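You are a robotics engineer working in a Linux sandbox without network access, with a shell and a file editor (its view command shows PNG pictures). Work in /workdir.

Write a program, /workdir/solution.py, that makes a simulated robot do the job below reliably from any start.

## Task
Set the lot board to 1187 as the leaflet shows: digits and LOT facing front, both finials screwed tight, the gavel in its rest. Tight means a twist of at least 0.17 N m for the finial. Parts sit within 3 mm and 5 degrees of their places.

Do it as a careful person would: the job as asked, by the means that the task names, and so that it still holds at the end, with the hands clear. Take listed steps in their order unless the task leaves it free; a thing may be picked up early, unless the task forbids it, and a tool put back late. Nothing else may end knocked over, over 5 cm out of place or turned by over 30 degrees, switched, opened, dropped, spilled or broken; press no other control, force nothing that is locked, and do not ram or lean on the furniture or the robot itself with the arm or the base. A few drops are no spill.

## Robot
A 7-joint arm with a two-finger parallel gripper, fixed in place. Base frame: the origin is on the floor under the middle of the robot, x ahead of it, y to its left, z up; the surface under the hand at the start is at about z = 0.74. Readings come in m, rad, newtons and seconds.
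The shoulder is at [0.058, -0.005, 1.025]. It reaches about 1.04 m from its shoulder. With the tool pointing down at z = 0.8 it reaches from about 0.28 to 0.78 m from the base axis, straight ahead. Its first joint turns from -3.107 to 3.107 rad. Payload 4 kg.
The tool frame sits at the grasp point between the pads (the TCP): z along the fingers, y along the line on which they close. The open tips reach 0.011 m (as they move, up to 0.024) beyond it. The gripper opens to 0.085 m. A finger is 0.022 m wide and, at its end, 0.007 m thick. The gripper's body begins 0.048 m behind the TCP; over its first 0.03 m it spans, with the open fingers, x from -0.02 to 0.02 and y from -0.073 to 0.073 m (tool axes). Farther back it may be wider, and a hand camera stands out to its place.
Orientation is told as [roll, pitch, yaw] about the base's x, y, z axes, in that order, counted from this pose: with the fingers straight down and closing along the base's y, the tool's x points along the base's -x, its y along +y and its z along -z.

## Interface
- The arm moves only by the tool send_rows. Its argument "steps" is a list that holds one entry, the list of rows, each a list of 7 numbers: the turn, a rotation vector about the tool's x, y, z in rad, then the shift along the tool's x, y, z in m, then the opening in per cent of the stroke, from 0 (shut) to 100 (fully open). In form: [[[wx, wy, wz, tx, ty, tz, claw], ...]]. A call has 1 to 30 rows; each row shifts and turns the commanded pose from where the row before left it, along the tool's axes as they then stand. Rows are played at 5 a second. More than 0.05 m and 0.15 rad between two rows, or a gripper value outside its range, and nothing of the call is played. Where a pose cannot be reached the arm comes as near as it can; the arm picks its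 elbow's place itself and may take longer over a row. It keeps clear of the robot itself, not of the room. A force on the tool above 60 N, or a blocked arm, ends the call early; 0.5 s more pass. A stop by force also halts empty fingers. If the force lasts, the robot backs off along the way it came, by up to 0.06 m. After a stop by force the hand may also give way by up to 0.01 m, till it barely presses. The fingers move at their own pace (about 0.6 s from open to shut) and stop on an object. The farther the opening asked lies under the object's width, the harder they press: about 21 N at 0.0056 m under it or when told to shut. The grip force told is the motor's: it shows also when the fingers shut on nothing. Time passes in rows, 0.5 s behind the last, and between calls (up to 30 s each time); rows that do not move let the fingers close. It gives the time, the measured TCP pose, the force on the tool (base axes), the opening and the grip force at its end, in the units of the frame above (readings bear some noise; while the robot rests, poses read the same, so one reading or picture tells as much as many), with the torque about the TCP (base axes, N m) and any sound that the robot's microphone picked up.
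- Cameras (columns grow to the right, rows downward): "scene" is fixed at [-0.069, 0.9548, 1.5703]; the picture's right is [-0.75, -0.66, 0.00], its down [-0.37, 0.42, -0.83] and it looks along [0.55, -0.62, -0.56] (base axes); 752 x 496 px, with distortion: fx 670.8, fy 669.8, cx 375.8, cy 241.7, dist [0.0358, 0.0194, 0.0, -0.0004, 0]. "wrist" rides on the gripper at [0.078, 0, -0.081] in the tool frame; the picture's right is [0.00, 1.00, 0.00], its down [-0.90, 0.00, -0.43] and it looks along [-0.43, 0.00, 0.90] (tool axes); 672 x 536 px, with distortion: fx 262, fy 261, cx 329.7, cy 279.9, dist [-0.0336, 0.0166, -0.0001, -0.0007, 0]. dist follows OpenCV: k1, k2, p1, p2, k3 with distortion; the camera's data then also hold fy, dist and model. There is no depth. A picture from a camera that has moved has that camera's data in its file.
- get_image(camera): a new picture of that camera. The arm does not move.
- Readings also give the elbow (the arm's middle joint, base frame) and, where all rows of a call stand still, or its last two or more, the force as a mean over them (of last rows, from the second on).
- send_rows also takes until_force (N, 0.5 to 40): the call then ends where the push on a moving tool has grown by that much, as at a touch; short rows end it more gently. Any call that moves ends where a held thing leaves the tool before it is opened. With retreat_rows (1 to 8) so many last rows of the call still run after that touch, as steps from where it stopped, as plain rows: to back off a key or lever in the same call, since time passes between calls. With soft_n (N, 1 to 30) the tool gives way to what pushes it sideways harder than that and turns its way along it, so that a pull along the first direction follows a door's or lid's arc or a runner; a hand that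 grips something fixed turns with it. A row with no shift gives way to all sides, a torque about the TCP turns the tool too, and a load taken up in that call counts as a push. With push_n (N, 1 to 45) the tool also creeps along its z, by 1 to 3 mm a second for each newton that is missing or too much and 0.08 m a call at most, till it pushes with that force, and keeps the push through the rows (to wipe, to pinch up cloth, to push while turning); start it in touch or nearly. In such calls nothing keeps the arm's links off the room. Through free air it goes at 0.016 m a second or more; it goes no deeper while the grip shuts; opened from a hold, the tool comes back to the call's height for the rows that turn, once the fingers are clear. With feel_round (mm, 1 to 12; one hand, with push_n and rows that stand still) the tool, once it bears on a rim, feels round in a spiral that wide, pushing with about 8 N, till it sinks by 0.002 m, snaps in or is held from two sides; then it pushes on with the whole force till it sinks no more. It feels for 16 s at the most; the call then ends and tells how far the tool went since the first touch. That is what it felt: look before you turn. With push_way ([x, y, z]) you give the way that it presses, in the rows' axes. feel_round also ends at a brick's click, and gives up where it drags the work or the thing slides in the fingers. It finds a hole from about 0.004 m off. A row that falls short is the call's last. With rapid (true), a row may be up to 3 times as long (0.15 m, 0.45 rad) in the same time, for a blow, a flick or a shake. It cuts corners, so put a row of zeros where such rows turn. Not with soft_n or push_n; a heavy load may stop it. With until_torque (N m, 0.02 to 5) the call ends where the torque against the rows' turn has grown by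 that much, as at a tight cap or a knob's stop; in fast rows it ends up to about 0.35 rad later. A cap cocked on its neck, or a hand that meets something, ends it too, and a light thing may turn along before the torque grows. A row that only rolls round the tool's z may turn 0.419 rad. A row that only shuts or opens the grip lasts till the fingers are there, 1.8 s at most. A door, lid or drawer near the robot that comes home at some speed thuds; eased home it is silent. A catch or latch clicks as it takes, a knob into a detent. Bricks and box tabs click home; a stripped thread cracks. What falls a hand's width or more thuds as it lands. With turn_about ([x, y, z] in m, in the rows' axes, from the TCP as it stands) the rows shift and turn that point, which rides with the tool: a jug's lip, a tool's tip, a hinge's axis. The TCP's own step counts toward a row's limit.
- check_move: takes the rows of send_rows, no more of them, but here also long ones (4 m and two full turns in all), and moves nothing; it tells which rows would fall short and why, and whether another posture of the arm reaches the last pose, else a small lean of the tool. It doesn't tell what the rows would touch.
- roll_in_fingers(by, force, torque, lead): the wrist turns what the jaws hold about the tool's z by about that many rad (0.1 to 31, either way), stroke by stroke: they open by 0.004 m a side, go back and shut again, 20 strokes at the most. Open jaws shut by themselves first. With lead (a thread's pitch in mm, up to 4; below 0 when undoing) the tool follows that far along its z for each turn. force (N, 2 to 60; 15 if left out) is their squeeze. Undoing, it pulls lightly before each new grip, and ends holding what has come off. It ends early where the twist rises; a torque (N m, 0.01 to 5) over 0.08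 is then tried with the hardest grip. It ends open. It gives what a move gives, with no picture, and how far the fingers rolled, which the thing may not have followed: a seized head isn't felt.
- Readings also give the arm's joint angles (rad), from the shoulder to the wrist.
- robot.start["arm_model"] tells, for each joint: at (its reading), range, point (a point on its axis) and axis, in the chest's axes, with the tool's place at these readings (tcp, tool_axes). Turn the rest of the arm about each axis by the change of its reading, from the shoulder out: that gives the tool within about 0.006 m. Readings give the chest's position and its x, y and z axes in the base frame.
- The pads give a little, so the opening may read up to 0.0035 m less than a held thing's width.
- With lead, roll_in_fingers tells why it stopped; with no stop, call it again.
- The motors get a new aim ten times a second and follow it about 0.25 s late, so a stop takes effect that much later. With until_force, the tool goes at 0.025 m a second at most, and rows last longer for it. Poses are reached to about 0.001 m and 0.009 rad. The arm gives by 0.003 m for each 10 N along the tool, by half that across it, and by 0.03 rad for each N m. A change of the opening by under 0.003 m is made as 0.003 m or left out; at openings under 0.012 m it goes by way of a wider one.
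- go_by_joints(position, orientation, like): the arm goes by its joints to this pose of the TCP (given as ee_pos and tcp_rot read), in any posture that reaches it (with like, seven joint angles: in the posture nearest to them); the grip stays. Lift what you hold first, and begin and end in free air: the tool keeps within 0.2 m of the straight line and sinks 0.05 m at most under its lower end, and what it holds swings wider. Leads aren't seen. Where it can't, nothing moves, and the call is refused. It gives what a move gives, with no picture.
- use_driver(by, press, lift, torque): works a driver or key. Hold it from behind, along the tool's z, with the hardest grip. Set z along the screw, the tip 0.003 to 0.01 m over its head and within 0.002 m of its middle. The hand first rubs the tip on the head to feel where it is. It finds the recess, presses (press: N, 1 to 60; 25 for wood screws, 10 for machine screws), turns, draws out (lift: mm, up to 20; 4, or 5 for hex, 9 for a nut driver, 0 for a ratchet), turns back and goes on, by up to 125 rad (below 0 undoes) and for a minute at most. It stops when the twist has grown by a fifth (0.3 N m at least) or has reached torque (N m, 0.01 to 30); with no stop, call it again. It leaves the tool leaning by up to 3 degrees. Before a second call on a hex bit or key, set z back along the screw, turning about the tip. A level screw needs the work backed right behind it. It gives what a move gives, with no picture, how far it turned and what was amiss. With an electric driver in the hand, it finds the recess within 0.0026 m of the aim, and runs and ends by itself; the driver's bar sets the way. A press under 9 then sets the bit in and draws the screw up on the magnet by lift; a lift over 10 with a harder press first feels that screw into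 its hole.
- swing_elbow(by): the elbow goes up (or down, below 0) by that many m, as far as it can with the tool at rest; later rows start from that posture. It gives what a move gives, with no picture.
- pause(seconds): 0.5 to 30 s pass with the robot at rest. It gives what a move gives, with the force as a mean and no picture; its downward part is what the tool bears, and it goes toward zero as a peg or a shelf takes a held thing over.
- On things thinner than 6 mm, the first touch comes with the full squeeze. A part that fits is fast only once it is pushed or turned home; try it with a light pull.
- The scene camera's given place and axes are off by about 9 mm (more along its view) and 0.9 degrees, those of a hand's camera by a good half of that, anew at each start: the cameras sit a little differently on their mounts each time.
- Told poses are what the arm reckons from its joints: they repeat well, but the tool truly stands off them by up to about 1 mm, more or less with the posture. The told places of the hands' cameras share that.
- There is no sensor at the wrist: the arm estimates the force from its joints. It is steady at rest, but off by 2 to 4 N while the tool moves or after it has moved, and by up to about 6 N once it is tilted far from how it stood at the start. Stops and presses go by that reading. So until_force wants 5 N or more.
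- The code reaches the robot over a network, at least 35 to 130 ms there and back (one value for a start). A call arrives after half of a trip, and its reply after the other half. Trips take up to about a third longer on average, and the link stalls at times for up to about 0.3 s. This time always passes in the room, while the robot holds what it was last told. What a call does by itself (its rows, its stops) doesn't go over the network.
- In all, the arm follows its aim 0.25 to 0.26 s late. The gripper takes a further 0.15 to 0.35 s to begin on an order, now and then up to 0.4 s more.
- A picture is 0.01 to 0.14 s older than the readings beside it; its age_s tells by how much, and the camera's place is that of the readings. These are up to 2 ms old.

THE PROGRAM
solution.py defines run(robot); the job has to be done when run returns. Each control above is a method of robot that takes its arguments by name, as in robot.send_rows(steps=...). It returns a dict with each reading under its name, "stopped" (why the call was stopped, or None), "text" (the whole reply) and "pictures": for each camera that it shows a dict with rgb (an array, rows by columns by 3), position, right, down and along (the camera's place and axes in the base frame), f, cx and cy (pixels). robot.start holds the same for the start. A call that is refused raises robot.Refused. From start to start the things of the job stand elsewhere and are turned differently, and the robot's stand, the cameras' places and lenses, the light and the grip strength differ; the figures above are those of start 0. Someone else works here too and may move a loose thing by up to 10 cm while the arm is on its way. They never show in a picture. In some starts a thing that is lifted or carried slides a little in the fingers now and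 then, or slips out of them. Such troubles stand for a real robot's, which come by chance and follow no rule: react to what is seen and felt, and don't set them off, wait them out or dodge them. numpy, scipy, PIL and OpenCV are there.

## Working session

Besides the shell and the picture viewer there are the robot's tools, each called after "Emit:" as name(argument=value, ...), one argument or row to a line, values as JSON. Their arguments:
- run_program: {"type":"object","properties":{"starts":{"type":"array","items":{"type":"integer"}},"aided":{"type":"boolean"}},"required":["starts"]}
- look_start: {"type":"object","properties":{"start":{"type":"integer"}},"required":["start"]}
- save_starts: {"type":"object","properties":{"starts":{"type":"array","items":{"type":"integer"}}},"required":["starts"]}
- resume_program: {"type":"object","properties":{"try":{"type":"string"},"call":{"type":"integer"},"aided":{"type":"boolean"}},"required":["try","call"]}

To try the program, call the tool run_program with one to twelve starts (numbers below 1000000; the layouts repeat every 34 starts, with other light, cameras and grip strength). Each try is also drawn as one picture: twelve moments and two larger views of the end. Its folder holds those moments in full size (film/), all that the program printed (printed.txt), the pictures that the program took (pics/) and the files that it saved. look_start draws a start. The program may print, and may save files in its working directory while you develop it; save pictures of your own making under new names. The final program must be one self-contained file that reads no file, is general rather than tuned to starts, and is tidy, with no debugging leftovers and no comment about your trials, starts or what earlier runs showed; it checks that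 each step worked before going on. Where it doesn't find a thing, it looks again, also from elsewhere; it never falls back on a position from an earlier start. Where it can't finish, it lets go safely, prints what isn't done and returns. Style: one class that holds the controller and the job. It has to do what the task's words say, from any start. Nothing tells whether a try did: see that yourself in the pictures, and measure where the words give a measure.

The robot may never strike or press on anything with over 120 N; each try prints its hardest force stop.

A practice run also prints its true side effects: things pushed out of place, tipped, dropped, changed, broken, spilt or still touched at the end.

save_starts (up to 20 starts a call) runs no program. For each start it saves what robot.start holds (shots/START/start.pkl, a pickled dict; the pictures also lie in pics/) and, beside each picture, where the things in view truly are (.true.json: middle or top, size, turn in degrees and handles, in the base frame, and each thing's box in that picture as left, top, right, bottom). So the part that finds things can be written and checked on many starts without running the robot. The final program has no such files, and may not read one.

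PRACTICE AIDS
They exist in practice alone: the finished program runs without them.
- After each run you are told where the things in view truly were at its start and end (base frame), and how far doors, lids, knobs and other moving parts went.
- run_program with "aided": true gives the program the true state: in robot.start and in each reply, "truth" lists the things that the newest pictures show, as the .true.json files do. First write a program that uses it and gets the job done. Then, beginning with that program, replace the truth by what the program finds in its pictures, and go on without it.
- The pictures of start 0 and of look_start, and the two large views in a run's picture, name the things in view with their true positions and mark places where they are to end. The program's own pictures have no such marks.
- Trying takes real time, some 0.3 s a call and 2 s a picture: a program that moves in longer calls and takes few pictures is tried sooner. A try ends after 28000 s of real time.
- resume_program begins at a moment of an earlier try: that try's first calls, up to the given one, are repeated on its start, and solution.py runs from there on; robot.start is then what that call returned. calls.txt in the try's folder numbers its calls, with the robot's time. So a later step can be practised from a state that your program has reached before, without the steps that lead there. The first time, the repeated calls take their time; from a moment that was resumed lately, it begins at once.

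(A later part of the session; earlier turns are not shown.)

```bash
cd /workdir && cat src/a_models.py; cat dev/lab.py dev/tail.py dev/mk.sh dev/ed.py; ls runs | tail -30; ls
```

```text
"""Sets the lot board to 1187: four tiles, the header rail, two finials and the gavel.

Parts are found with the hand camera, by fitting the outlines of simple solid models to
its pictures. A part's own frame has x to its back, y to its left and z up. Models are
written in millimetres, all else is in metres and radians.
"""
import functools
import itertools
from types import SimpleNamespace as Record

import cv2
import numpy as np
from scipy import ndimage
from scipy.spatial import ConvexHull
from scipy.spatial.transform import Rotation

NUMBER = "1187"
TABLE = 0.74
MM = 0.001
X, Y, Z = np.eye(3)
RED, WHITE, BRASS, WOOD, DARK, HAND, NOTHING = range(7)


# Frames: 4 x 4 matrices.

def frame(place=(0, 0, 0), turn=(0, 0, 0)):
    pose = np.eye(4)
    pose[:3, :3] = Rotation.from_rotvec(turn).as_matrix()
    pose[:3, 3] = place
    return pose


def carry(pose, points):
    return np.asarray(points) @ pose[:3, :3].T + pose[:3, 3]


def inverse(pose):
    return np.linalg.inv(pose)


def turn_of(pose):
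    return Rotation.from_matrix(pose[:3, :3]).as_rotvec()


def shifted(pose, by):
    return frame(by) @ pose


def length(vectors):
    return np.linalg.norm(vectors, axis=-1)


def direction(slope, bearing):
    """The unit vector that leans from the vertical by slope."""
    return np.array([np.sin(slope) * np.cos(bearing), np.sin(slope) * np.sin(bearing), np.cos(slope)])


def attitude(pose, squared=False):
    """How a part is tilted, whatever its heading, as a rotation vector. Squared, it is the nearest
    tilt at which one of its axes is upright."""
    up = pose[2, :3]
    if squared:
        up = np.sign(up) * np.eye(3)[abs(up).argmax()]
    axis = np.cross(up, Z) + 1e-9 * X
    return axis / length(axis) * np.arccos(np.clip(up[2], -1, 1))


# Models: lists of convex solids.

def solid(points, tint, sharp=False):
    """The convex hull of points; the creases of a sharp one show in pictures."""
    points = np.asarray(points, float) * MM
    hull = ConvexHull(points)
    planes, face = np.unique(hull.equations.round(7), axis=0, return_inverse=True)
    edges = [(*np.delete(corners, k), face[i], face[j])
             for i, corners in enumerate(hull.simplices)
             for k, j in enumerate(hull.neighbors[i]) if face[i] < face[j]]
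    edges = np.array(edges)
    low, high = points.min(0), points.max(0)
    return Record(points=points[hull.vertices], planes=planes, ends=points[edges[:, :2]],
                  faces=edges[:, 2:], tint=tint, sharp=sharp,
                  middle=(low + high) / 2, half=(high - low) / 2)


def block(xs, ys, zs):
    return np.array(list(itertools.product(xs, ys, zs)), float)


def rounded(half_x, half_y, radius, z):
    """The outline of a rectangle with round corners, at one height."""
    arc = np.linspace(0, np.pi / 2, 4)
    return [(i * (half_x - radius + radius * np.cos(a)), j * (half_y - radius + radius * np.sin(a)), z)
            for i in (-1, 1) for j in (-1, 1) for a in arc]


def turned(profile, at=(0, 0, 0), axis=2):
    """The points of a body of revolution, from (height, radius) pairs."""
    angles = np.arange(16) * np.pi / 8
    points = [(r * np.cos(a), r * np.sin(a), h) for h, r in profile for a in angles]
    return np.roll(points, axis - 2, axis=1) + at


ROW = 40
SLOTS = (78, 26, -26, -78)
STUDS = (122, -122)


def board_model():
    base = [rounded(68 - inset, 143 - inset, 4, z) for inset, z in ((0, 8), (0, 20.4), (0.5, 22.2), (1.8, 23.5), (3.6, 24))]
    parts = [solid(block((-69.8, 69.8), (-144.6, 144.6), (0, 7.8)), DARK), solid(np.vstack(base), RED),
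             solid(block((-40.2, -15.8), (-73.8, -66.2), (24, 46)), BRASS)]
    for y in STUDS:
        parts += [solid(turned(profile, (ROW, y, 0)), tint) for profile, tint in (
            ([(24, 13), (30, 13)], RED), ([(30, 8), (50.5, 11.4), (90, 7.3)], RED),
            ([(86.3, 7.3), (89.3, 12), (95, 12)], RED), ([(95, 2.9), (135, 2.9), (136, 2)], BRASS))]
    for y in range(-104, 105, 52):
        sides = (y - (6.3 if y > -100 else 0.5), y + (6.3 if y < 100 else 0.5))
        parts.append(solid(block((ROW - 6, ROW + 6), (y - 1.2, y + 1.2), (24, 64)), BRASS))
        parts += [solid(np.vstack([block((ROW + 5.5 * i,), sides, (24, 60)),
                                   block((ROW + 8.6 * i,), sides, (24, 64))]), BRASS) for i in (-1, 1)]
    return parts


def leaflet_model():
    return [solid(np.vstack([block((0, 193), (-210, 210), (0,)), block((135,), (-210, 210), (265,))]), WHITE)]


MODELS = {
    "board": board_model(),
    "leaflet": leaflet_model(),
    "holder": [solid(block((-25, 25), (-34, 34), (-43, -35)), WOOD),
               solid(block((-11, 11), (-32, 32), (-35, -21)), WOOD)],
    "tile": [solid(block((-5, 5), (-23, 23), (-35, 35)), WHITE, sharp=True)],
    "rail": [solid(rounded(13, 137, 3, -15) + rounded(13, 137, 3, 15), RED)],
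    "finial": [solid(turned([(-7, 11.9), (5.7, 11.9), (9.5, 4.5)]), BRASS),
               solid(turned([(9, 4.5), (14.3, 8.6), (20.4, 7.2), (25, 1.5)]), BRASS)],
    "gavel": [solid(turned([(0, 15), (29.4 * end, 17.6), (33 * end, 14)], axis=0), WOOD) for end in (-1, 1)]
    + [solid(turned([(-15, 7.6), (-38, 5.5)], axis=1), WOOD),
       solid(turned([(-38, 5.5), (-180, 7.4), (-196.5, 6.8)], axis=1), WOOD)],
}


def fingertip(opening):
    """How far the fingertips reach beyond the TCP, in mm."""
    return np.sqrt(57 ** 2 - (opening / MM / 2 - 5) ** 2) - 32.8


@functools.cache
def hand_model(opening):
    """The gripper, its camera and the wrist in the tool frame; the first six are the fingers."""
    gap, tip = opening / MM / 2, fingertip(opening)
    parts = []
    for side in ((1, 1, 1), (1, -1, 1)):
        knuckle = block((-15, 15), (gap + 1, gap + 30), (tip - 46,))
        parts += [block((-11, 11), (gap, gap + 7.5), (tip, tip - 38)) * side,
                  np.vstack([block((-9, 9), (gap + 7, gap + 13), (tip - 12,)), knuckle]) * side,
                  np.vstack([knuckle * (1.3, 1, 1), block((-20, 20), (4, 66 + gap / 6), (-62, -95))]) * side]
    parts += [block((-20, 20), (-25, 25), (-48, -95)), turned([(-90, 38), (-160, 40)]),
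              block((-55, -30), (-17, 17), (-86, -125)), block((62, 100), (-16, 16), (-76, -125)),
              block((0, 75), (-45, 45), (-125, -170)), turned([(-160, 47), (-360, 50)])]
    return [solid(points, HAND) for points in parts]


def thing(kind, pose):
    return Record(kind=kind, solids=MODELS[kind], pose=pose, digit=None, clarity=0.0, seat=None, views=[])


def depth_in(solids, points):
    """How far points lie outside the solids at least; below zero inside."""
    return np.min([(points @ part.planes[:, :3].T + part.planes[:, 3]).max(-1) for part in solids], 0)


def resting(kind, turn, floor=0.0):
    """The pose of a part that is turned like this and bears on a floor above the table."""
    pose = frame(turn=turn)
    lowest = min(carry(pose, part.points)[:, 2].min() for part in MODELS[kind])
    return shifted(pose, Z * (TABLE + floor - lowest))


def glyphs(drawing):
    """Grey pictures by name, from drawings that stand side by side under their names."""
    names, *rows = [line.split() for line in drawing.strip().split("\n")]
    return {name: np.array([["#+.".index(mark) for mark in row[k]] for row in rows], np.float32)
            for k, name in enumerate(names)}


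DIGITS = glyphs("""
1           3           4           7           8
....+++.... ...+###+... ......+++.. .+++++++++. ...+###+...
...+###.... ..#######.. .....+##+.. .+#######+. ..###+###..
..##+##.... .+##...##+. ....+###+.. .......##.. ..##...##+.
..+..##.... .......##+. ....#++#+.. ......+#+.. .+##...##+.
.....##.... .......##.. ...+#.+#+.. ......##... ..##...##..
.....##.... ....++##... ...#+.+#+.. .....+#+... ...#####+..
.....##.... ....+###... ..##..+#+.. .....##.... ..+##+##+..
.....##.... ......+##+. .+#...+#+.. ....+#+.... .+##...##+.
.....##.... .......+#+. .##+++###+. ....##..... .+#+...+##.
.....##.... .+#+...+#+. .+++++###+. ....##..... .+##...+##.
..+++##++.. .+##+.+##+. ......+#+.. ...+##..... .+##+..##+.
..########. ..+#####+.. ......+#+.. ...+#+..... ..+#####+..
...+++..... ....+++.... .......+... ........... ....+++....
""")
HEADING = glyphs("""
LOT
.........................................
..###+..........+##+++#+......#++###++#+.
..+##...........##....##+.....#..+##..++.
..+##..........###....+##.....+..+##...+.
..+##..........##+.....##+.......+##.....
..+##..........##+.....##+.......+##.....
..+##..........##+.....##+.......+##.....
..+##..........###....+##........+##.....
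..+##....++....+##....+##........+##.....
..+##++++##.....##++++##+........###+....
.+####++##+.....++#++##+........+###++...
""")
import sys,pickle,glob,time,json; import numpy as np, cv2
import types
def build(files):
    return ''.join(open('/workdir/src/'+f).read() for f in files)
import os
S=types.ModuleType('S'); exec(compile(build(sorted(f for f in os.listdir('/workdir/src') if f.endswith('.py'))),'core','exec'),S.__dict__)
globals().update({k:v for k,v in S.__dict__.items() if not k.startswith('__')})
np.set_printoptions(precision=2,suppress=True,linewidth=170)
R0=np.diag([-1.,1,-1])
def toolpose(r):
    T=np.eye(4); T[:3,:3]=Rotation.from_euler('xyz',r['tcp_rot']).as_matrix()@R0; T[:3,3]=r['ee_pos']; return T
def mount_of(s):
    r=pickle.load(open(f'/workdir/shots/{s%34}/start.pkl','rb')); return inverse(toolpose(r))@camera_pose(r['pictures']['wrist'])
MOUNT=frame((.077,0,-.081),np.radians([-19.99,-19.99,88.37]))
def lv(f,fault=np.eye(4),w=None):
    r=pickle.load(open(f,'rb'))
    if w is None: w=r.get('reading',r).get('gripper_width',0.085)
    v=make_view(r['pictures']['wrist'],MOUNT,fault,w); v.truth=r.get('truth'); return v
def overlay(v,items,others=(),k=2,box=None,gam=0.7,hand=False,pad=15):
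    P=[]
    for it in items:
        pts,n,t=outline(v,it,[o for o in [*items,*others] if o is not it])
        if len(pts):
            px=project(v,carry(it.pose,pts))[0]; off,cl=find_edges(v,px,n,t,2); P+=[(p,c*(abs(o)<1.2)) for p,c,o in zip(px,cl,off)]
    if box=='auto':
        a=np.array([p for p,c in P]) if P else np.array([[300,250.]]); box=(*np.maximum(a.min(0)-pad,0).astype(int),*np.minimum(a.max(0)+pad,(672,536)).astype(int))
    x0,y0,x1,y1=box or (0,0,672,536)
    if k>50: k=max(1,min(14,k/max(x1-x0,y1-y0)))
    im=cv2.resize((255*(v.rgb[y0:y1,x0:x1,::-1]/255)**gam).astype(np.uint8),None,fx=k,fy=k,interpolation=cv2.INTER_CUBIC)
    f=lambda p:tuple(np.round((p-(x0,y0)+0.5)*k-0.5).astype(int).tolist())
    for p,c in P: cv2.circle(im,f(p),1,(0,255,0) if c>0.3 else (255,0,255),-1)
    if hand:
        for s in v.hand.solids:
            for e in s.ends:
                q,d=project(v,carry(v.hand.pose,e))
                if d.min()>0.01: cv2.line(im,f(q[0]),f(q[1]),(255,255,0),1)
    return im
def sheet(ims,n,f='/tmp/v/a.jpg'):
    h=max(i.shape[0] for i in ims);w=max(i.shape[1] for i in ims)
    ims=[np.pad(i,((0,h-i.shape[0]+3),(0,w-i.shape[1]+3),(0,0))) for i in ims]
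    while len(ims)%n: ims.append(ims[0]*0)
    cv2.imwrite(f,np.vstack([np.hstack(ims[i:i+n]) for i in range(0,len(ims),n)]),[1,90])
def six(T): return np.r_[T[:3,3]*1000,np.degrees(turn_of(T))]
LAY=pickle.load(open('/workdir/dev/layouts.pkl','rb'))
def tr(s,name): return [t for t in LAY[s%34] if name in t['name']]
FLAT=np.array([.02,.02,1e-5,1e-5,1e-5,.2]); CAM=np.array([.004]*3+[.008]*3)
def shapefit(make,par,jobs,sig=None,cam=True,spans=(4,3,2,2),verbose=True):
    """make(par)->list of (points_mm,tint); jobs: list of dict(item,views,others,slack). Camera fault per job."""
    from scipy.optimize import least_squares
    keys=list(par); x0=np.array([par[k] for k in keys],float); x=x0.copy(); sig=np.array([(sig or {}).get(k,3.) for k in keys])
    for span in spans:
        parts=make(dict(zip(keys,x))); solids=[solid(p,t) for p,t in parts]; M=[]
        for ji,j in enumerate(jobs):
            it=j['item']; it.solids=solids
            for v in j['views']:
                pts,n,t=outline(v,it,j.get('others',[]))
                if not len(pts): continue
                px=project(v,carry(it.pose,pts))[0]; off,cl=find_edges(v,px,n,t,span); q=px+n*off[:,None]
                own=np.argmin([abs((pts@s.planes[:,:3].T+s.planes[:,3]).max(1))+(t!=s.tint) for s in solids],0)
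                for k in set(own):
                    m=(own==k)&(cl>0.2)
                    if m.any(): M.append((ji,v,k,q[m],np.sqrt(cl[m])))
        nj=len(jobs); per=12 if cam else 6
        def res(y):
            P=[np.asarray(p,float)*MM for p,t in make(dict(zip(keys,y)))]; o=[]; e=y[len(keys):].reshape(nj,per)
            T=[frame(j['item'].pose[:3,3]+a[:3]*MM,a[3:6]*.01)@shifted(j['item'].pose,-j['item'].pose[:3,3]) for j,a in zip(jobs,e)]
            C=[frame(a[6:9]*MM,a[9:]*.01) if cam else np.eye(4) for a in e]; cache={}
            for ji,v,k,q,w in M:
                if (ji,id(v)) not in cache: cache[ji,id(v)]=inverse(v.camera@C[ji])@T[ji]
                s=carry(cache[ji,id(v)],P[k]); px=s[:,:2]/np.maximum(s[:,2:],.005)*v.focus+v.centre
                eq=ConvexHull(px).equations; o.append((q@eq[:,:2].T+eq[:,2]).max(1)*w)
            return np.concatenate(o),T,C
        y=np.r_[x,np.zeros(nj*per)]; S_=np.r_[sig,np.concatenate([np.r_[j['slack'][:3]/MM,j['slack'][3:]*100,[5]*3+[1]*3][:per] for j in jobs])]; y0=np.r_[x0,np.zeros(nj*per)]
        r=res(y)[0]; J=np.array([(res(y+0.02*d)[0]-r)/0.02 for d in np.eye(len(y))]).T; dy=0*y
        for tol in (span*.6,span*.4,span*.25,span*.2,span*.2):
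            w=1/(1+((r+J@dy)/tol)**2)**2; dy=np.linalg.solve(J.T@(J*w[:,None])+np.diag(S_**-2.),-J.T@(r*w)-(y-y0)/S_**2)
        y+=dy; x=y[:len(keys)]; r,T,C=res(y)
        for j,t,c in zip(jobs,T,C):
            j['item'].pose=t; j['fault']=j.get('fault',np.eye(4))@c
            for v in j['views']: v.camera=v.camera@c
        if verbose: print(span,len(r),np.median(abs(r)).round(3))
    sd=np.sqrt(np.diag(np.linalg.inv(J.T@(J*w[:,None])+np.diag(S_**-2.))))
    print(', '.join(f'{k} {a:.2f}±{b:.2f}' for k,a,b in zip(keys,x,sd)))
    solids=[solid(p,t) for p,t in make(dict(zip(keys,x)))]
    for j in jobs: j['item'].solids=solids
    return dict(zip(keys,x))

KIND={'lot board':'board','header rail':'rail','finial':'finial','gavel':'gavel','tile holder':'holder','leaflet':'leaflet'}
def from_truth(t):
    n=t['name']; k='tile' if n.startswith('number') else KIND.get(n)
    if not k: return None
    T=frame(t['centre'],(0,0,np.radians(t['yaw']+90)))
    if k in('board','holder'): T[2,3]=TABLE
    if k=='leaflet': T[2,3]=TABLE; T=T@frame((-.0965,0,0))
    if k=='gavel': T=T@frame((0,.0905,0.004),(0.04,0,0))
    if k=='finial': T=T@frame(turn=(np.radians(t['tilt']),0,0))@frame((0,0,-.009))
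    a=thing(k,T); a.name=n; return a
def scene(T): return [x for x in map(from_truth,T) if x]
def replies(run):
    f=open(f'/workdir/runs/{run}/replies.pkl','rb'); R=[('start',pickle.load(f))]
    while True:
        try: R.append(pickle.load(f))
        except EOFError: return R
def fault_of(run):
    import re
    l=[l for l in open(f'/workdir/runs/{run}/log.txt') if l.startswith('calibrated')]
    if not l: return np.eye(4)
    a=np.array(re.findall(r'\[(.*?)\]',l[0])[0].split(),float); return frame(a[:3]*MM,np.radians(a[3:]))
def rview(R,n,fault=np.eye(4)):
    d=R[n][1]; p=dict(d['pictures']['wrist']); p['rgb']=cv2.imdecode(p['rgb'],1)
    w=next(r[1]['gripper_width'] for r in R[n::-1] if isinstance(r[1],dict) and 'gripper_width' in r[1])
    v=make_view(p,MOUNT,fault,w); v.truth=d.get('truth'); v.n=n; return v
def rviews(R,a,b,fault=np.eye(4)): return [rview(R,n,fault) for n in range(a,min(b+1,len(R))) if R[n][0]=='get_image']
def tintim(v): return np.dstack([v.tints[WHITE],np.maximum(v.tints[BRASS],v.tints[WOOD]//2),v.tints[RED]])


import pickle as _pk, time as _tm, traceback as _tb, sys as _sys
np.set_printoptions(precision=2, suppress=True, linewidth=200)
_LOG = open("log.txt", "w", buffering=1)
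def _log(*a): print(*a, file=_LOG)
def _six(T): return np.r_[T[:3, 3] * 1000, np.degrees(turn_of(T))].round(1)
class _Rec:
    def __init__(s, robot):
        s.r = robot; s.start = robot.start; s.Refused = robot.Refused; s.n = 0; s.truth = None
        s.f = open("replies.pkl", "wb"); _pk.dump({k: v for k, v in robot.start.items() if k != "truth"}, s.f)
    def __getattr__(s, name):
        def call(**k):
            try: r = getattr(s.r, name)(**k)
            except s.Refused as e:
                _log("REFUSED", name, e); _pk.dump((name, str(e)), s.f); raise
            s.n += 1
            d = dict(r)
            if name == "get_image":
                d["pictures"] = {c: dict(p, rgb=cv2.imencode(".png", p["rgb"])[1]) for c, p in r["pictures"].items()}
                s.truth = r.get("truth")
            _pk.dump((name, d), s.f); s.f.flush()
            known = ('time', 'ee_pos', 'tcp_rot', 'ft_force', 'moment', 'gripper_width', 'finger_force', 'joint', 'elbow', 'chest', 'truth', 'mean f', 'taken', 'pictures')
            x = ' | '.join(l for l in r['text'].split('\n') if not l.startswith(known))
            if name != "get_image" and (x or name != "send_rows"): _log("   #%d" % s.n, name, x[:260], r.get("ft_force"), r.get("moment"), r.get("gripper_width"))
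            r = dict(r); r.pop("truth", None)
            return r
        return call
_best_fit = best_fit
_ROBOT = None
def _err(kind, p):
    T = [u for u in (_ROBOT.truth or []) if kind in u["name"] and "holder" not in u["name"]]
    if not T or kind == "leaflet": return ""
    c = carry(p, {"finial": (0, 0, .009), "gavel": (0, -.0905, 0), "board": (0, 0, .068)}.get(kind, (0, 0, 0)))
    u = min(T, key=lambda u: length(c - u["centre"])); return "ERR %s yaw %s tilt %s" % (((c - u["centre"]) * 1000).round(1), u["yaw"], u["tilt"])
def best_fit(kind, poses, views, others, slack, reach):
    t, p = _best_fit(kind, poses, views, others, slack, reach)
    who = _sys._getframe(1).f_code.co_name
    if who not in ("search", "take_stock") and (who != "measure_grip" or t > 0.4):
        tr = _err(kind, p)
        _log("      fit #%d %s %s %.2f" % (_ROBOT.n, who, kind, t), _six(p), "d", _six(inverse(poses[0]) @ p), tr)
    return t, p
def _wrap(name, show):
    f = getattr(LotBoardJob, name)
    def g(self, *a, **k):
        try: r = f(self, *a, **k)
        except Setback as e:
            if not getattr(e, "seen", 0): _log("SETBACK #%d in" % _ROBOT.n, name, e); e.seen = 1
            raise
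        show(self, r, *a, **k); return r
    setattr(LotBoardJob, name, g)
def _move(s, r, goal, **k):
    if "until_force" in k or not r: _log("      move #%d" % _ROBOT.n, r, (goal[:3] * 1000).round(1), "err", ((stance_of(s.tool(), goal[3]) - goal) * 1000).round(1), s.reading["ft_force"], s.reading["gripper_width"])
_wrap("move", _move)
_wrap("take_stock", lambda s, r, *a: [_log("  stock #%d" % _ROBOT.n, t.kind, t.digit, round(t.clarity, 2), _six(t.pose)) for t in s.things if t.kind != "holder" and t.seat is None])
_wrap("calibrate", lambda s, r, v: _log("calibrated", len(v), _six(s.fault), _six(s.board.pose)))
_wrap("study", lambda s, r, p: _log("  studied #%d" % _ROBOT.n, p.kind, p.digit, round(p.clarity, 2), _six(p.pose)))
_wrap("plan", lambda s, r, p, st: _log("  plan", st.name, "grasp", (r.way.tool[:3, 3] * 1000).round(0), r.way.tool[:3, 2], "gap", r.gap, "at", stance_of(r.pose @ r.way.tool), "to", "seat" if r.rest is None else "rest", stance_of((s.board.pose @ r.seat if r.rest is None else r.rest) @ r.way.tool)))
_wrap("pick", lambda s, r, *a: _log("  picked #%d" % _ROBOT.n, s.reading["gripper_width"], s.reading["finger_force"]))
_wrap("carry_out", lambda s, r, st: _log("DONE #%d" % _ROBOT.n, st.name, "t", s.reading["time"], "real", round(_tm.time() - _T0)))
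_wrap("measure_grip", lambda s, r, v: _log("      grip #%d %.2f" % (_ROBOT.n, belief(s.held.part, [v], s.things)), _six(s.held.part.pose), "d", _six(inverse(s.held.taken) @ s.held.grip), _err(s.held.part.kind, s.held.part.pose)))
for _n in ("travel", "choose", "insert", "inspect", "tighten", "put_down", "refit_board", "free_hand", "bring", "work"): _wrap(_n, lambda *a, **k: None)
_T0 = _tm.time()
def run(robot):
    global _ROBOT
    _ROBOT = _Rec(robot)
    try: LotBoardJob(_ROBOT).run()
    except Exception:
        _log(_tb.format_exc()); print(_tb.format_exc()[-300:])
#!/bin/sh
cd /workdir; cat src/*.py > solution.py; [ "$1" = final ] || cat dev/tail.py >> solution.py
[ "$1" = fast ] && printf 'LotBoardJob.tighten = lambda s, st, p: None\nPATIENCE = 3\n' >> solution.py
python3 -m py_compile solution.py && wc -l solution.py
def sub(f,a,b,c=1):
    s=open(f).read(); assert s.count(a)>=1,(f,a); open(f,'w').write(s.replace(a,b,c))
def cut(f,a,b,new):
    s=open(f).read(); i=s.index(a); j=s.index(b,i) if b else len(s); open(f,'w').write(s[:i]+new+s[j:])
A,B,C,D,J=['/workdir/src/'+f for f in('a_models.py','b_vision.py','c_search.py','d_planning.py','e_job.py')]
015_start12
015_start13
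015_start14
015_start15
015_start16
015_start17
015_start18
015_start2
015_start5
015_start7
015_start9
016_start12
017_start2
018_start2
019_start2
020_start2
021_start2
022_start11
023_start0
023_start1
023_start20
023_start23
023_start24
023_start25
023_start26
023_start27
023_start29
023_start3
023_start30
023_start31
__pycache__
dev
pics
runs
shots
solution.py
src
start0
```

```bash
cd /workdir && cat src/c_search.py src/d_planning.py
```

```text
# Searching for things.

QUARTER = np.pi / 2
ON_TABLE = np.array([0.01, 0.01, 1e-5, 1e-5, 1e-5, 0.3])
ANY_WAY = np.array([0.005, 0.005, 0.004, 0.15, 0.15, 0.2])
FLIPS = [frame(turn=np.pi * axis) for axis in (0 * X, Z, X, Y)]
ON_ITS_HEAD = 1.88 * X
TABLE_TOP = np.array([(0.2, -0.6), (1.03, 0.66)])
CELL = 0.002
CELLS = np.stack(np.meshgrid(np.arange(0.24, 0.93, CELL), np.arange(-0.53, 0.64, CELL)), -1)

# For each kind: how many there are, their tint, and the ways in which they rest. Each way has
# a pose, two heights (mm) that cut through the part, and the number of headings to try.
STOCK = {
    "board": (1, RED, [(resting("board", 0 * X), (12, 22), 72)]),
    "leaflet": (1, WHITE, [(resting("leaflet", 0 * X), (2, 8), 36)]),
    "tile": (6, WHITE, [(resting("tile", 0 * X, 0.008), (68, 75), 36),
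                        (resting("tile", 0 * X), (60, 67), 36),
                        (resting("tile", 0 * X, 0.024), (84, 91), 36),
                        (resting("tile", QUARTER * X), (36, 43), 36),
                        (resting("tile", QUARTER * Y), (3, 9), 24),
                        (resting("tile", QUARTER * Y, 0.024), (27, 33), 24)]),
    "rail": (1, RED, [(resting("rail", 0 * X), (12, 28), 90), (resting("rail", QUARTER * Y), (10, 24), 90)]),
    "gavel": (1, WOOD, [(resting("gavel", 0.055 * X), (11, 15), 90)]),
    "finial": (2, BRASS, [(resting("finial", 0 * X), (6, 12), 1),
                          (resting("finial", QUARTER * X), (10, 14), 12),
                          (resting("finial", ON_ITS_HEAD), (9, 13), 12),
                          (resting("finial", 0 * X, 0.024), (30, 36), 1),
                          (resting("finial", QUARTER * X, 0.024), (34, 38), 12)]),
}


def at_height(flat, height):
    return np.dstack([flat, np.full(flat.shape[:2], height)])


def tint_charter(views, things, tint):
    """A function that charts how far the views agree that there is this tint at some cells and
    a height. What the known things hide or explain doesn't count."""
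    layers = []
    for view in views:
        pixels = pixel_grid(view, 4)
        depth, tints, _ = cast(view, things, pixels)
        tops = np.where(tints == NOTHING, 0, view.camera[2, 3] + depth * rays(view, pixels)[..., 2])
        tops = cv2.dilate(np.where(tints == tint, 2, tops).astype(np.float32), np.ones((3, 3)))
        layers.append((view, tops, cv2.morphologyEx(view.tints[tint], cv2.MORPH_CLOSE, np.ones((5, 5)))))

    def chart(cells, height):
        total, count = 0, 0.5
        for view, tops, filled in layers:
            pixels = project(view, at_height(cells, height))[0]
            weight = (sample(tops, pixels / 4) < height + 0.004) & within(view, pixels, 2)
            total, count = total + weight * sample(filled, pixels).astype(np.float32) / 255, count + weight
        return ((total / count) ** 2).astype(np.float32)

    return chart


def stencil(kind, pose, heights):
    """A filter that answers to the cross-section of a thing that stands at this pose."""
    span = max(length(part.points).max() for part in MODELS[kind]) + 0.015
    steps = np.arange(-round(span / CELL), round(span / CELL) + 1) * CELL
    flat = np.stack(np.meshgrid(steps, steps), -1)
    cuts = [carry(inverse(pose), at_height(flat, height)) for height in heights]
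    outside = np.max([depth_in(MODELS[kind], cut) for cut in cuts], 0)
    inner, ring = outside < 0, (outside > 0.003) & (outside < 0.011)
    if kind == "leaflet":
        inner, ring = inner & (cuts[0][..., 0] < 0.025), ring & (cuts[0][..., 0] < 0.015)
    return (inner / inner.sum() - 1.5 * ring / ring.sum()).astype(np.float32)


def resting_guesses(kind, chart):
    """Poses at which a thing of this kind might rest in one of its usual ways, each with a score."""
    count, _, rests = STOCK[kind]
    for pose, heights, headings in rests:
        heights = TABLE + np.array(heights) * MM
        section = np.min([chart(CELLS, height) for height in heights], 0)
        kernel = stencil(kind, pose, heights)
        best, heading = np.zeros_like(section), np.zeros_like(section)
        for angle in np.arange(headings) * 2 * np.pi / headings:
            spin = cv2.getRotationMatrix2D((len(kernel) // 2,) * 2, -np.degrees(angle), 1)
            score = cv2.filter2D(section, -1, cv2.warpAffine(kernel, spin, kernel.shape), borderType=cv2.BORDER_REPLICATE)
            extent = carry(frame(turn=Z * angle) @ pose, part_skin(kind))[:, :2]
            score *= ((CELLS + extent.min(0) > TABLE_TOP[0]) & (CELLS + extent.max(0) < TABLE_TOP[1])).all(-1)
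            heading[score > best] = angle
            best = np.maximum(best, score)
        for _ in range(count + 2):
            peak = np.unravel_index(best.argmax(), best.shape)
            if best[peak] < 0.1:
                break
            yield best[peak], frame((*CELLS[peak], 0), Z * heading[peak]) @ pose
            best[length(CELLS - CELLS[peak]) < 0.025] = 0


def tumbled_guesses(kind, chart):
    """Poses, however turned, at which a fallen part would fill a lump of its tint."""
    random, step = np.random.default_rng(0), 2 * CELL
    corner = np.array([*CELLS[0, 0], TABLE - step / 2])
    volume = np.dstack([chart(CELLS[::2, ::2], corner[2] + k * step) for k in range(40)]).swapaxes(0, 1)
    lumps = ndimage.uniform_filter(volume, 3) - ndimage.uniform_filter(volume, 17, mode="nearest")
    volume[..., 0] = -0.2
    low, high = bounds(kind)
    cloud = random.uniform(low - 0.01, high + 0.01, (4000, 3))
    outside = depth_in(MODELS[kind], cloud)
    inner, shell = cloud[outside < -0.001][:80], cloud[abs(outside - 0.007) < 0.002][:80]
    levers = np.sqrt(inner.var(0).sum() - inner.var(0))

    def filling(turns, places, points):
        cells = (turns.as_matrix() @ points.T + (places - corner)[..., None]) / step
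        return ndimage.map_coordinates(volume, cells.swapaxes(0, 1), order=1, mode="nearest")

    for _ in range(5):
        peak = np.array(np.unravel_index(lumps.argmax(), lumps.shape))
        lumps[tuple(slice(max(k - 7, 0), k + 8) for k in peak)] = 0
        turns = Rotation.random(4000, random_state=random)
        places = corner + peak * step - turns.apply(random.choice(inner, len(turns)))
        for spread in np.geomspace(0.005, 0.0005, 16):
            scores = filling(turns, places, inner).mean(1) - 0.5 * filling(turns, places, shell).clip(0).mean(1)
            parents = np.argsort(-scores)[:60].repeat(10)
            noise = random.normal(0, spread, (2, len(parents), 3)) * (np.arange(len(parents)) % 10 > 0)[:, None]
            turns, places = turns[parents] * Rotation.from_rotvec(noise[0] / levers), places[parents] + noise[1]
        if scores.max() > 0.15:
            for sunk in (0, 0.008, 0.016):
                yield scores.max(), frame(places[0] - Z * sunk, turns[0].as_rotvec())


def upturned(pose):
    """Of a tile just the face that is turned up; the others take on the colour of the mat."""
    axis = abs(pose[2, :3]).argmax()
    corners, side = MODELS["tile"][0].points / MM, np.sign(pose[2, axis])
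    corners[:, axis] = side * np.maximum(side * corners[:, axis], corners[:, axis].max() - 0.3)
    return Record(pose=pose, solids=[solid(corners, WHITE)])


def best_fit(kind, poses, views, others, slack, reach):
    """Fits a thing from each of the poses; gives the best belief and its pose."""
    results = []
    for pose in poses:
        if kind == "tile":
            face = upturned(pose)
            fit(face, views, others, np.minimum(slack, (1, 1, 1, 0.03, 0.03, 1)), reach)
            pose = face.pose
        trial = thing(kind, pose)
        fit(trial, views, others, slack, reach)
        trust = belief(trial, views, others)
        if kind == "tile":
            trust = (trust + 2 * belief(upturned(trial.pose), views, others)) / 3
        elif kind == "gavel":
            trust **= 0.65  # Its wood stands out little from its own shadow.
        results.append((trust, trial.pose))
    return max(results, key=lambda result: result[0])


def overlaps(item, other):
    middles = carry(inverse(other.pose) @ item.pose, [part.middle for part in item.solids])
    return (depth_in(other.solids, middles).min() < -0.003
            or item.kind == other.kind and length(item.pose[:3, 3] - other.pose[:3, 3]) < 0.022)


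def holder_under(kind, pose):
    """The piece of holder that goes with a tile at this pose, as a list."""
    return [thing("holder", pose)] * int(kind == "tile" and abs(pose[2, 3] - TABLE - 0.043) < 0.002)


def search(kind, views, things, hints=()):
    """The things of a kind that the views show and that are not yet among the known ones.
    hints are poses that are worth a try."""
    count, tint, _ = STOCK[kind]
    found, ranked = [], []
    missing = count - sum(item.kind == kind for item in things)
    passes = [(resting_guesses, ON_TABLE, 0, 0.75), (tumbled_guesses, ANY_WAY, 0.06, 0.45)]
    for guesses, slack, doubt, needed in passes if kind in GRASPS else [(resting_guesses, ON_TABLE, 0, 0.45)]:
        if missing <= 0:
            break
        known = things + found
        for score, pose in [*guesses(kind, tint_charter(views, known, tint)), *((0.3, hint) for hint in hints)]:
            poses = [pose, pose @ FLIPS[1]] if kind == "board" else [pose]
            trust, pose = best_fit(kind, poses, views, known + holder_under(kind, pose), slack, 8)
            ranked.append((trust + 0.3 * score - doubt, thing(kind, pose)))
        for trust, item in sorted(ranked, key=lambda entry: -entry[0]):
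            if trust > needed and missing > 0 and not any(overlaps(item, other) for other in things + found):
                found += [item, *holder_under(kind, item.pose)]
                missing -= 1
    return found


def face_pixels(view, item, others, pose, x, ys, zs):
    """A grid on the front face of a thing at this pose: its pixels, which of them show, and
    how squarely and closely the view sees it."""
    y, z = np.meshgrid(ys, zs)
    pixels = project(view, carry(pose, np.dstack([np.full(y.shape, x), y, z]) * MM))[0]
    eye = carry(inverse(pose), view.camera[:3, 3]) - X * x * MM
    shows = within(view, pixels, 2) & (cast(view, [item, *others], pixels)[2] == 0)
    return pixels, shows, max(-eye[0], 0) / length(eye) ** 3 * (shows.mean() > 0.5)


def match_glyphs(item, views, others, pose, x, candidates, pitch):
    """How well the views bear out each glyph on the front face of a thing at this pose."""
    scores, total = dict.fromkeys(candidates, 0.0), 1.0
    downs, acrosses = (pitch * ((count - 1) / 2 - np.arange(count)) for count in [*candidates.values()][0].shape)
    for view in views:
        pixels, shows, weight = face_pixels(view, item, others, pose, x, acrosses, downs + 1.5)
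        if weight > 0:
            seen = cv2.GaussianBlur(sample(view.rgb, pixels).mean(-1), (0, 0), 0.5)[shows]
            seen, total = seen - seen.mean(), total + weight
            for name, glyph in candidates.items():
                glyph = cv2.GaussianBlur(glyph, (0, 0), 0.6)[shows]
                glyph = glyph - glyph.mean()
                scores[name] += weight * seen @ glyph / length(glyph) / np.hypot(length(seen), 60)
    return {name: score / total for name, score in scores.items()}


def read_tile(tile, views, others):
    """Names a tile by its digit, and turns its frame so that the digit is upright in front."""
    readings = [(score + 0.05 * (tile.pose @ flip)[2, 2], digit, flip) for flip in FLIPS
                for digit, score in match_glyphs(tile, views, others, tile.pose @ flip, -5, DIGITS, 3).items()]
    tile.clarity, digit, flip = max(readings, key=lambda reading: reading[0])
    tile.digit = digit if tile.clarity > 0.45 else None
    if tile.digit:
        tile.pose = tile.pose @ flip


def read_rail(rail, views, others):
    """Turns the rail's frame so that the brass plate is in front, with its letters upright."""
    shares = []
    for flip in FLIPS[:2]:
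        brass, total = 0.5, 1.0
        for view in views:
            pixels, shows, weight = face_pixels(view, rail, others, rail.pose @ flip, -13,
                                                np.linspace(-46, 46, 24), np.linspace(-8, 8, 5))
            if weight > 0:
                brass += weight * (1 - sample(view.tints[RED], pixels)[shows].mean() / 255)
                total += weight
        shares.append(brass / total)
    rail.clarity = abs(shares[0] - shares[1])
    readings = []
    for pose in rail.pose @ FLIPS[np.argmax(shares)] @ [FLIPS[0], FLIPS[2]]:
        scores = [match_glyphs(rail, views, others, pose @ frame(Y * along * MM), -14, HEADING, 1.5)["LOT"]
                  for along in range(-3, 4)]
        readings.append((max(0.55, *scores) + 0.02 * pose[2, 2], pose))
    rail.pose = max(readings, key=lambda reading: reading[0])[1]


# The arm's reach and the hand's room. A stance is [x, y, z, yaw, lean about x, lean about y].

DOWN = frame(turn=np.pi * Y)
SHOULDER = np.array([0.06, 0, 1.025])
UPPER_ARM, FOREARM, WRIST = 0.42, 0.3145, 0.3095
BACK_WALL, RIGHT_WALL = 0.95, -0.57


def pose_of(stance):
    return frame(stance[:3], (*stance[4:], 0)) @ frame(turn=Z * stance[3]) @ DOWN


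def posture(pose):
    """How the arm holds a pose with its elbow up: how far it is stretched, the upper arm's lean,
    the wrist's bend, the downward part of that, and the hand's roll, which the last joint allows
    from -2 pi to 0. Where the wrist is nearly straight the elbow takes a share of the roll."""
    arm = pose[:3, 3] - WRIST * pose[:3, 2] - SHOULDER
    stretch, bearing = length(arm), np.arctan2(arm[1], arm[0])
    along = (stretch ** 2 + UPPER_ARM ** 2 - FOREARM ** 2) / (2 * stretch)
    lean = np.arccos(arm[2] / stretch) - np.arccos(min(1, along / UPPER_ARM))
    forearm = arm - UPPER_ARM * direction(lean, bearing)
    slope = np.arccos(forearm[2] / length(forearm))
    bend = np.arccos(direction(slope, bearing) @ pose[:3, 2])
    ahead = direction(slope - max(0, 0.7 - bend), bearing) @ pose[:3, :3]
    return Record(stretch=stretch, lean=lean, bend=bend, droop=direction(slope + QUARTER, bearing) @ pose[:3, 2],
                  roll=-(np.arctan2(ahead[1], -ahead[0]) % (2 * np.pi)))


def in_reach(pose, spare=0.0):
    arm = posture(pose)
    return (0.3 < arm.stretch < 0.726 - spare and min(arm.lean, arm.droop) > 0.1 + 10 * spare and arm.bend < 1.97
            and abs(arm.roll + np.pi) < np.pi - 0.3 - 20 * spare)


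def stance_of(pose, near=None):
    """Of the yaws that differ by whole turns this takes the one nearest to near, or else the
    one that the last joint allows."""
    axis = np.cross(pose[:3, 2], Z)
    lean = axis / np.sinc(np.arccos(np.clip(-pose[2, 2], -1, 1)) / np.pi)
    upright = frame(turn=-lean) @ pose @ DOWN
    yaw = np.arctan2(upright[1, 0], upright[0, 0])
    if near is None:
        near = np.arctan2(pose[1, 3], pose[0, 3]) + posture(pose).roll
    return np.array([*pose[:3, 3], near + (yaw - near + np.pi) % (2 * np.pi) - np.pi, *lean[:2]])


def between(start, end, step, turn):
    """Stances on the way from start to end, both included."""
    gap = end - start
    count = max(length(gap[:3]) / step, (abs(gap[3]) + length(gap[4:])) / turn, 1)
    return np.linspace(start, end, int(np.ceil(count)) + 1)


def backed(pose, distance):
    return pose @ frame(-Z * distance)


def skin(solids, spacing):
    """Points that cover the surface of solids."""
    points = [part.points for part in solids]
    for part in solids:
        for corners in part.points[ConvexHull(part.points).simplices]:
            count = int(length(corners - np.roll(corners, 1, 0)).max() / spacing * 1.5) + 2
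            a, b = np.tril_indices(count)
            points.append(np.column_stack([count - 1 - a, a - b, b]) / (count - 1) @ corners)
    points = np.vstack(points)
    return points[np.unique(np.round(points / spacing), axis=0, return_index=True)[1]]


@functools.cache
def hand_skin(opening):
    """Points on the hand, and the distance that each should keep from things."""
    parts = hand_model(opening)
    points = np.vstack([skin(parts[k:k + 2], 0.005) for k in (0, 3)]
                       + [skin([parts[2], parts[5]], 0.009), skin(parts[6:], 0.016)])
    return points, np.interp(-points[:, 2], (0.015, 0.09), (0.003, 0.012))


@functools.cache
def part_skin(kind):
    return skin(MODELS[kind], 0.006)


def clearance(points, things):
    """How far points keep from the table, the walls and things; at most 0.04."""
    gap = np.min([points[:, 2] - TABLE + 0.0015, BACK_WALL - points[:, 0], points[:, 1] - RIGHT_WALL], 0).clip(None, 0.04)
    for item in things:
        local = carry(inverse(item.pose), points)
        low, high = bounds(item.kind)
        near = np.flatnonzero(((local > low - 0.04) & (local < high + 0.04)).all(1))
        if len(near):
            gap[near] = np.minimum(gap[near], depth_in(item.solids, local[near]))
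    return gap


@functools.cache
def bounds(kind):
    points = np.vstack([part.points for part in MODELS[kind]])
    return points.min(0), points.max(0)


# Grasps: the tool's pose in the part's frame.

def grasps(across, width, cost, slanted_tips, turns=(0 * X,), price=1 / 15):
    """Grasps that close along across, either way round. For each of the slanted tips (slant, x, y,
    z) the wrist stands over the part's z, turned by slant degrees about the closing line, and
    the fingertips are at x, y, z (mm). All are repeated for each of the turns. Each degree of slant
    adds price to the cost."""
    ways = []
    for turn, (slant, *tip), side in itertools.product(turns, slanted_tips, (1, -1)):
        pose = frame(np.array(tip) * MM, across * np.radians(slant))
        pose[:3, :3] = pose[:3, :3] @ np.column_stack([np.cross(Z, side * across), side * across, -Z])
        ways.append(Record(tool=frame(turn=turn) @ backed(pose, fingertip(width * MM) * MM), width=width * MM,
                           cost=cost + price * abs(slant)))
    return ways


def mirrored(slanted_tips):
    """The slanted tips, and those from the opposite side."""
    return sorted({(side * slant, side * x, side * y, z) for slant, x, y, z in slanted_tips for side in (1, -1)})


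def reaching(points, slants, depths):
    """Slanted tips, for closing along x, that reach past points (y, z) by the depths."""
    return [(slant, 0, y + depth * np.sin(np.radians(slant)), z - depth * np.cos(np.radians(slant)))
            for (y, z), slant, depth in itertools.product(points, slants, depths)]


UPSIDE_DOWN = 8
GRASPS = {
    "tile": [way for turn, cost in ((0 * X, 0), (np.pi * Y, UPSIDE_DOWN)) for way in
             grasps(X, 10, cost, mirrored([(slant, 0, slant / 10, 7 + slant / 10) for slant in range(0, 33, 8)]
                                          + [(45, 0, 0, 10), (60, 0, 0, 10), (90, 0, 0, 0)]), [turn])
             + grasps(Y, 46, cost + 3, mirrored([(0, 0, 0, 14), (45, 4.5, 0, 14), (60, 2.5, 0, 14), (90, -3, 0, 0)]), [turn])],
    "rail": [way for y, z, cost in ((30, -8, 0), (55, -8, 1), (30, 2, 1.2), (55, 2, 2.2))
             for way in grasps(X, 26, cost, mirrored([(slant, 0, y, z) for slant in range(-24, 25, 12)]))]
    + [way for width, quarters, cost in ((26, 0, 2), (30, 1, 5), (30, -1, 5), (26, 2, UPSIDE_DOWN))
       for way in grasps(X, width, cost, mirrored([(0, 0, 0, -8), (45, 0, 0, -3)]), [quarters * QUARTER * Y])],
    "gavel": [way for lean, depth, cost in ((-14, 9, 0), (-16, 8.4, 0.1), (-19, 7.5, 0.3), (-10, 10, 0.6), (-26, 5, 1),
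                                            (0, 11, 2), (19, 7.5, 3), (45, 3, 4), (-45, 3, 4))
              for way in grasps(X, 11, cost, [(0, 0, -38, -depth), (0, 0, -48, 1 - depth)], [np.radians(lean) * Y])],
    "finial": grasps(X, 23.5, 0, [(0, 0, 0, -4.5), (12, 0, 4, -2.3), (24, 0, 6, 0), (45, 0, 2, -2), (55, 0, 3.5, 2),
                                  (65, 0, 5, 4), (78, 0, 7.5, 5.5), (90, 0, 9.7, 6), (102, 0, 7.5, 0), (114, 0, 5.3, -2)])
    + grasps(X, 23.5, 3, [(slant, 0, 3.5, 2) for slant in (78, 90, 102)]),
}

# Grasps that serve only to get a fallen part out of a tight corner.
ALL_ROUND = range(-180, 180, 15)
ODD_GRASPS = {
    "tile": grasps(X, 10, 0, reaching(itertools.product((-14, 14), (-26, 0, 26)), ALL_ROUND, [4]), price=0)
    + grasps(X, 46, 0, reaching([(0, z) for z in range(-26, 27, 13)], ALL_ROUND, (3, -1)), [QUARTER * Z], price=0)
    + grasps(X, 70, 1, reaching([(y, 0) for y in (-14, 0, 14)], ALL_ROUND, (3, -1)), [QUARTER * Y], price=0),
    "rail": [way for y in (0, 30, 55, 85, 115) for width, turns in ((26, (0, 2)), (30, (1, -1)))
             for way in grasps(X, width, y / 20, mirrored(reaching([(y, 0)], range(-45, 46, 15), (8, -2))),
                               np.outer(turns, QUARTER * Y))],
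    "gavel": grasps(X, 66, 0, reaching([(0, 0)], range(-30, 31, 15), (10, 4)))
    + [way for y, width in ((-48, 11), (-75, 12), (-110, 13))
       for way in grasps(X, width, -y / 30, reaching([(y, 0)], range(-30, 31, 15), [4]), np.outer(range(-2, 3), 0.4 * Y))],
    "finial": grasps(X, 23.5, 0, reaching([(0, 0)], range(0, 181, 15), (4, 1)), price=0)
    + grasps(X, 32, 1, [(slant, -9, 7, 0) for slant in range(60, 121, 15)], [QUARTER * Y], price=0),
}

# How a part may be put down to be taken anew: first upright, or so that it falls upright; then
# in ways from which it can be stood upright.
STAGES = {
    "tile": ([0 * X], [QUARTER * X, -QUARTER * X, QUARTER * Y, -QUARTER * Y]),
    "rail": ([0 * X], [QUARTER * X, -QUARTER * X]),
    "gavel": ([0.055 * X], []),
    "finial": ([0 * X, -0.2 * X, -0.4 * X, -0.55 * X], []),
}


def likenesses(kind, pose):
    """The poses that mean the same: a finial is alike all round, the gavel either way up."""
    if kind != "finial":
        return [pose, pose @ FLIPS[3]] if kind == "gavel" else [pose]
    if abs(pose[2, 2]) > 0.8:
        return [pose @ frame(turn=Z * k * np.pi / 6) for k in range(12)]
    level = np.arctan2(pose[2, 0], -pose[2, 1])
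    return [pose @ frame(turn=Z * (level + roll)) for roll in (0, 0.15, -0.15, 0.3, -0.3)]


def awkwardness(tool):
    stance, arm = stance_of(tool), posture(tool)
    return (0.3 * abs(stance[3] + np.pi / 2) + length(stance[4:]) + 2 * abs(tool[2, 1])
            + 20 * max(0, arm.stretch - 0.7) + 5 * max(0, 0.4 - arm.bend))
```

```bash
cd /workdir && ls dev runs | tr '\n' ' '; grep -h "grip #" runs/023_start31/log.txt | head -20; du -sh runs
```

```text
dev: base.py cal.pkl cal8.pkl cal8b.pkl d8.npy digits.pkl ed.py fake.py lab.py layouts.pkl mk.sh rect.py sfm.py t_fall.py t_plan.py t_search.py t_stock.py t_tumble.py tail.py  runs: 002_start1 004_start8 005_start8 006_start8 007_start14 007_start20 007_start24 007_start27 007_start3 007_start32 007_start33 007_start6 008_start3 008_start8 009_start3 009_start8 010_start0 010_start1 010_start10 010_start21 010_start22 010_start4 011_start0 011_start1 011_start10 011_start19 011_start21 011_start22 011_start28 011_start4 011_start6 011_start8 012_start19 013_start19 014_start0 014_start1 014_start10 014_start19 014_start21 014_start22 014_start28 014_start4 014_start6 014_start8 015_start11 015_start12 015_start13 015_start14 015_start15 015_start16 015_start17 015_start18 015_start2 015_start5 015_start7 015_start9 016_start12 017_start2 018_start2 019_start2 020_start2 021_start2 022_start11 023_start0 023_start1 023_start20 023_start23 023_start24 023_start25 023_start26 023_start27 023_start29 023_start3 023_start30 023_start31       grip #44 0.83 [669.8 177.1 863.2  -0.4  -0.1  -0.6] d [ 0.5 -0.1  0.2 -0.1 -0.  -0.2] ERR [-0.2  0.1  0.2] yaw -90.0 tilt 0
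      grip #72 0.91 [671.3 125.2 862.4   0.1  -0.1  -0.2] d [ 0.3  0.   0.1 -0.1  0.1 -0.1] ERR [0.3 0.2 0.4] yaw -90.0 tilt 0
      grip #95 0.77 [410.4  13.1 812.1 -15.1  -0.6   1.6] d [ -0.3  -8.    1.4 -15.3  -0.4   1.8] ERR [ 1.4 -8.9  1.1] yaw -90.0 tilt 0
      grip #137 0.91 [670.8  73.4 858.1   0.3  -0.1  -0.2] d [ 0.2 -0.5 -4.5 -0.   0.  -0.1] ERR [-0.2 -0.6  0.1] yaw -90.0 tilt 0
      grip #159 0.86 [669.7  22.1 863.4   0.2  -0.    0.1] d [-0.5 -0.   0.5 -0.  -0.1  0.2] ERR [0.7 0.1 0.4] yaw -90.0 tilt 0
      grip #182 0.98 [670.7  99.9 914.9   0.    0.    0. ] d [ 0.3 -0.   0.2  0.1  0.1 -0.2] ERR [-0.3 -0.1  0.9] yaw -90.0 tilt 0
      grip #205 0.99 [ 441.1 -142.   788.1  -31.6    0.2    0. ] d [0.2 0.  0.  0.  0.  0. ] ERR [ 0.1 -0.3 -1.2] yaw -92.0 tilt 30
      grip #249 0.82 [670.5 222.6 907.2   0.3  -0.2 179.9] d [-0.1  0.   0.6 -0.  -0.  -0. ] ERR [ 0.5 -0.4  0.2] yaw -93.0 tilt 0
      grip #280 0.86 [670.6 -22.3 907.2  -0.4  -0.2   0.1] d [-0.2 -0.1  0.4  0.  -0.   0. ] ERR [ 0.5 -0.2  0.2] yaw -99.0 tilt 0
      grip #345 0.78 [602.1 184.4 820.2   0.1   0.   -0. ] d [ 0.7 -0.1 -0.1  0.   0.  -0.3] ERR [ 0.1 -0.1 -1.1] yaw -90.0 tilt 1
4.8G	runs
```

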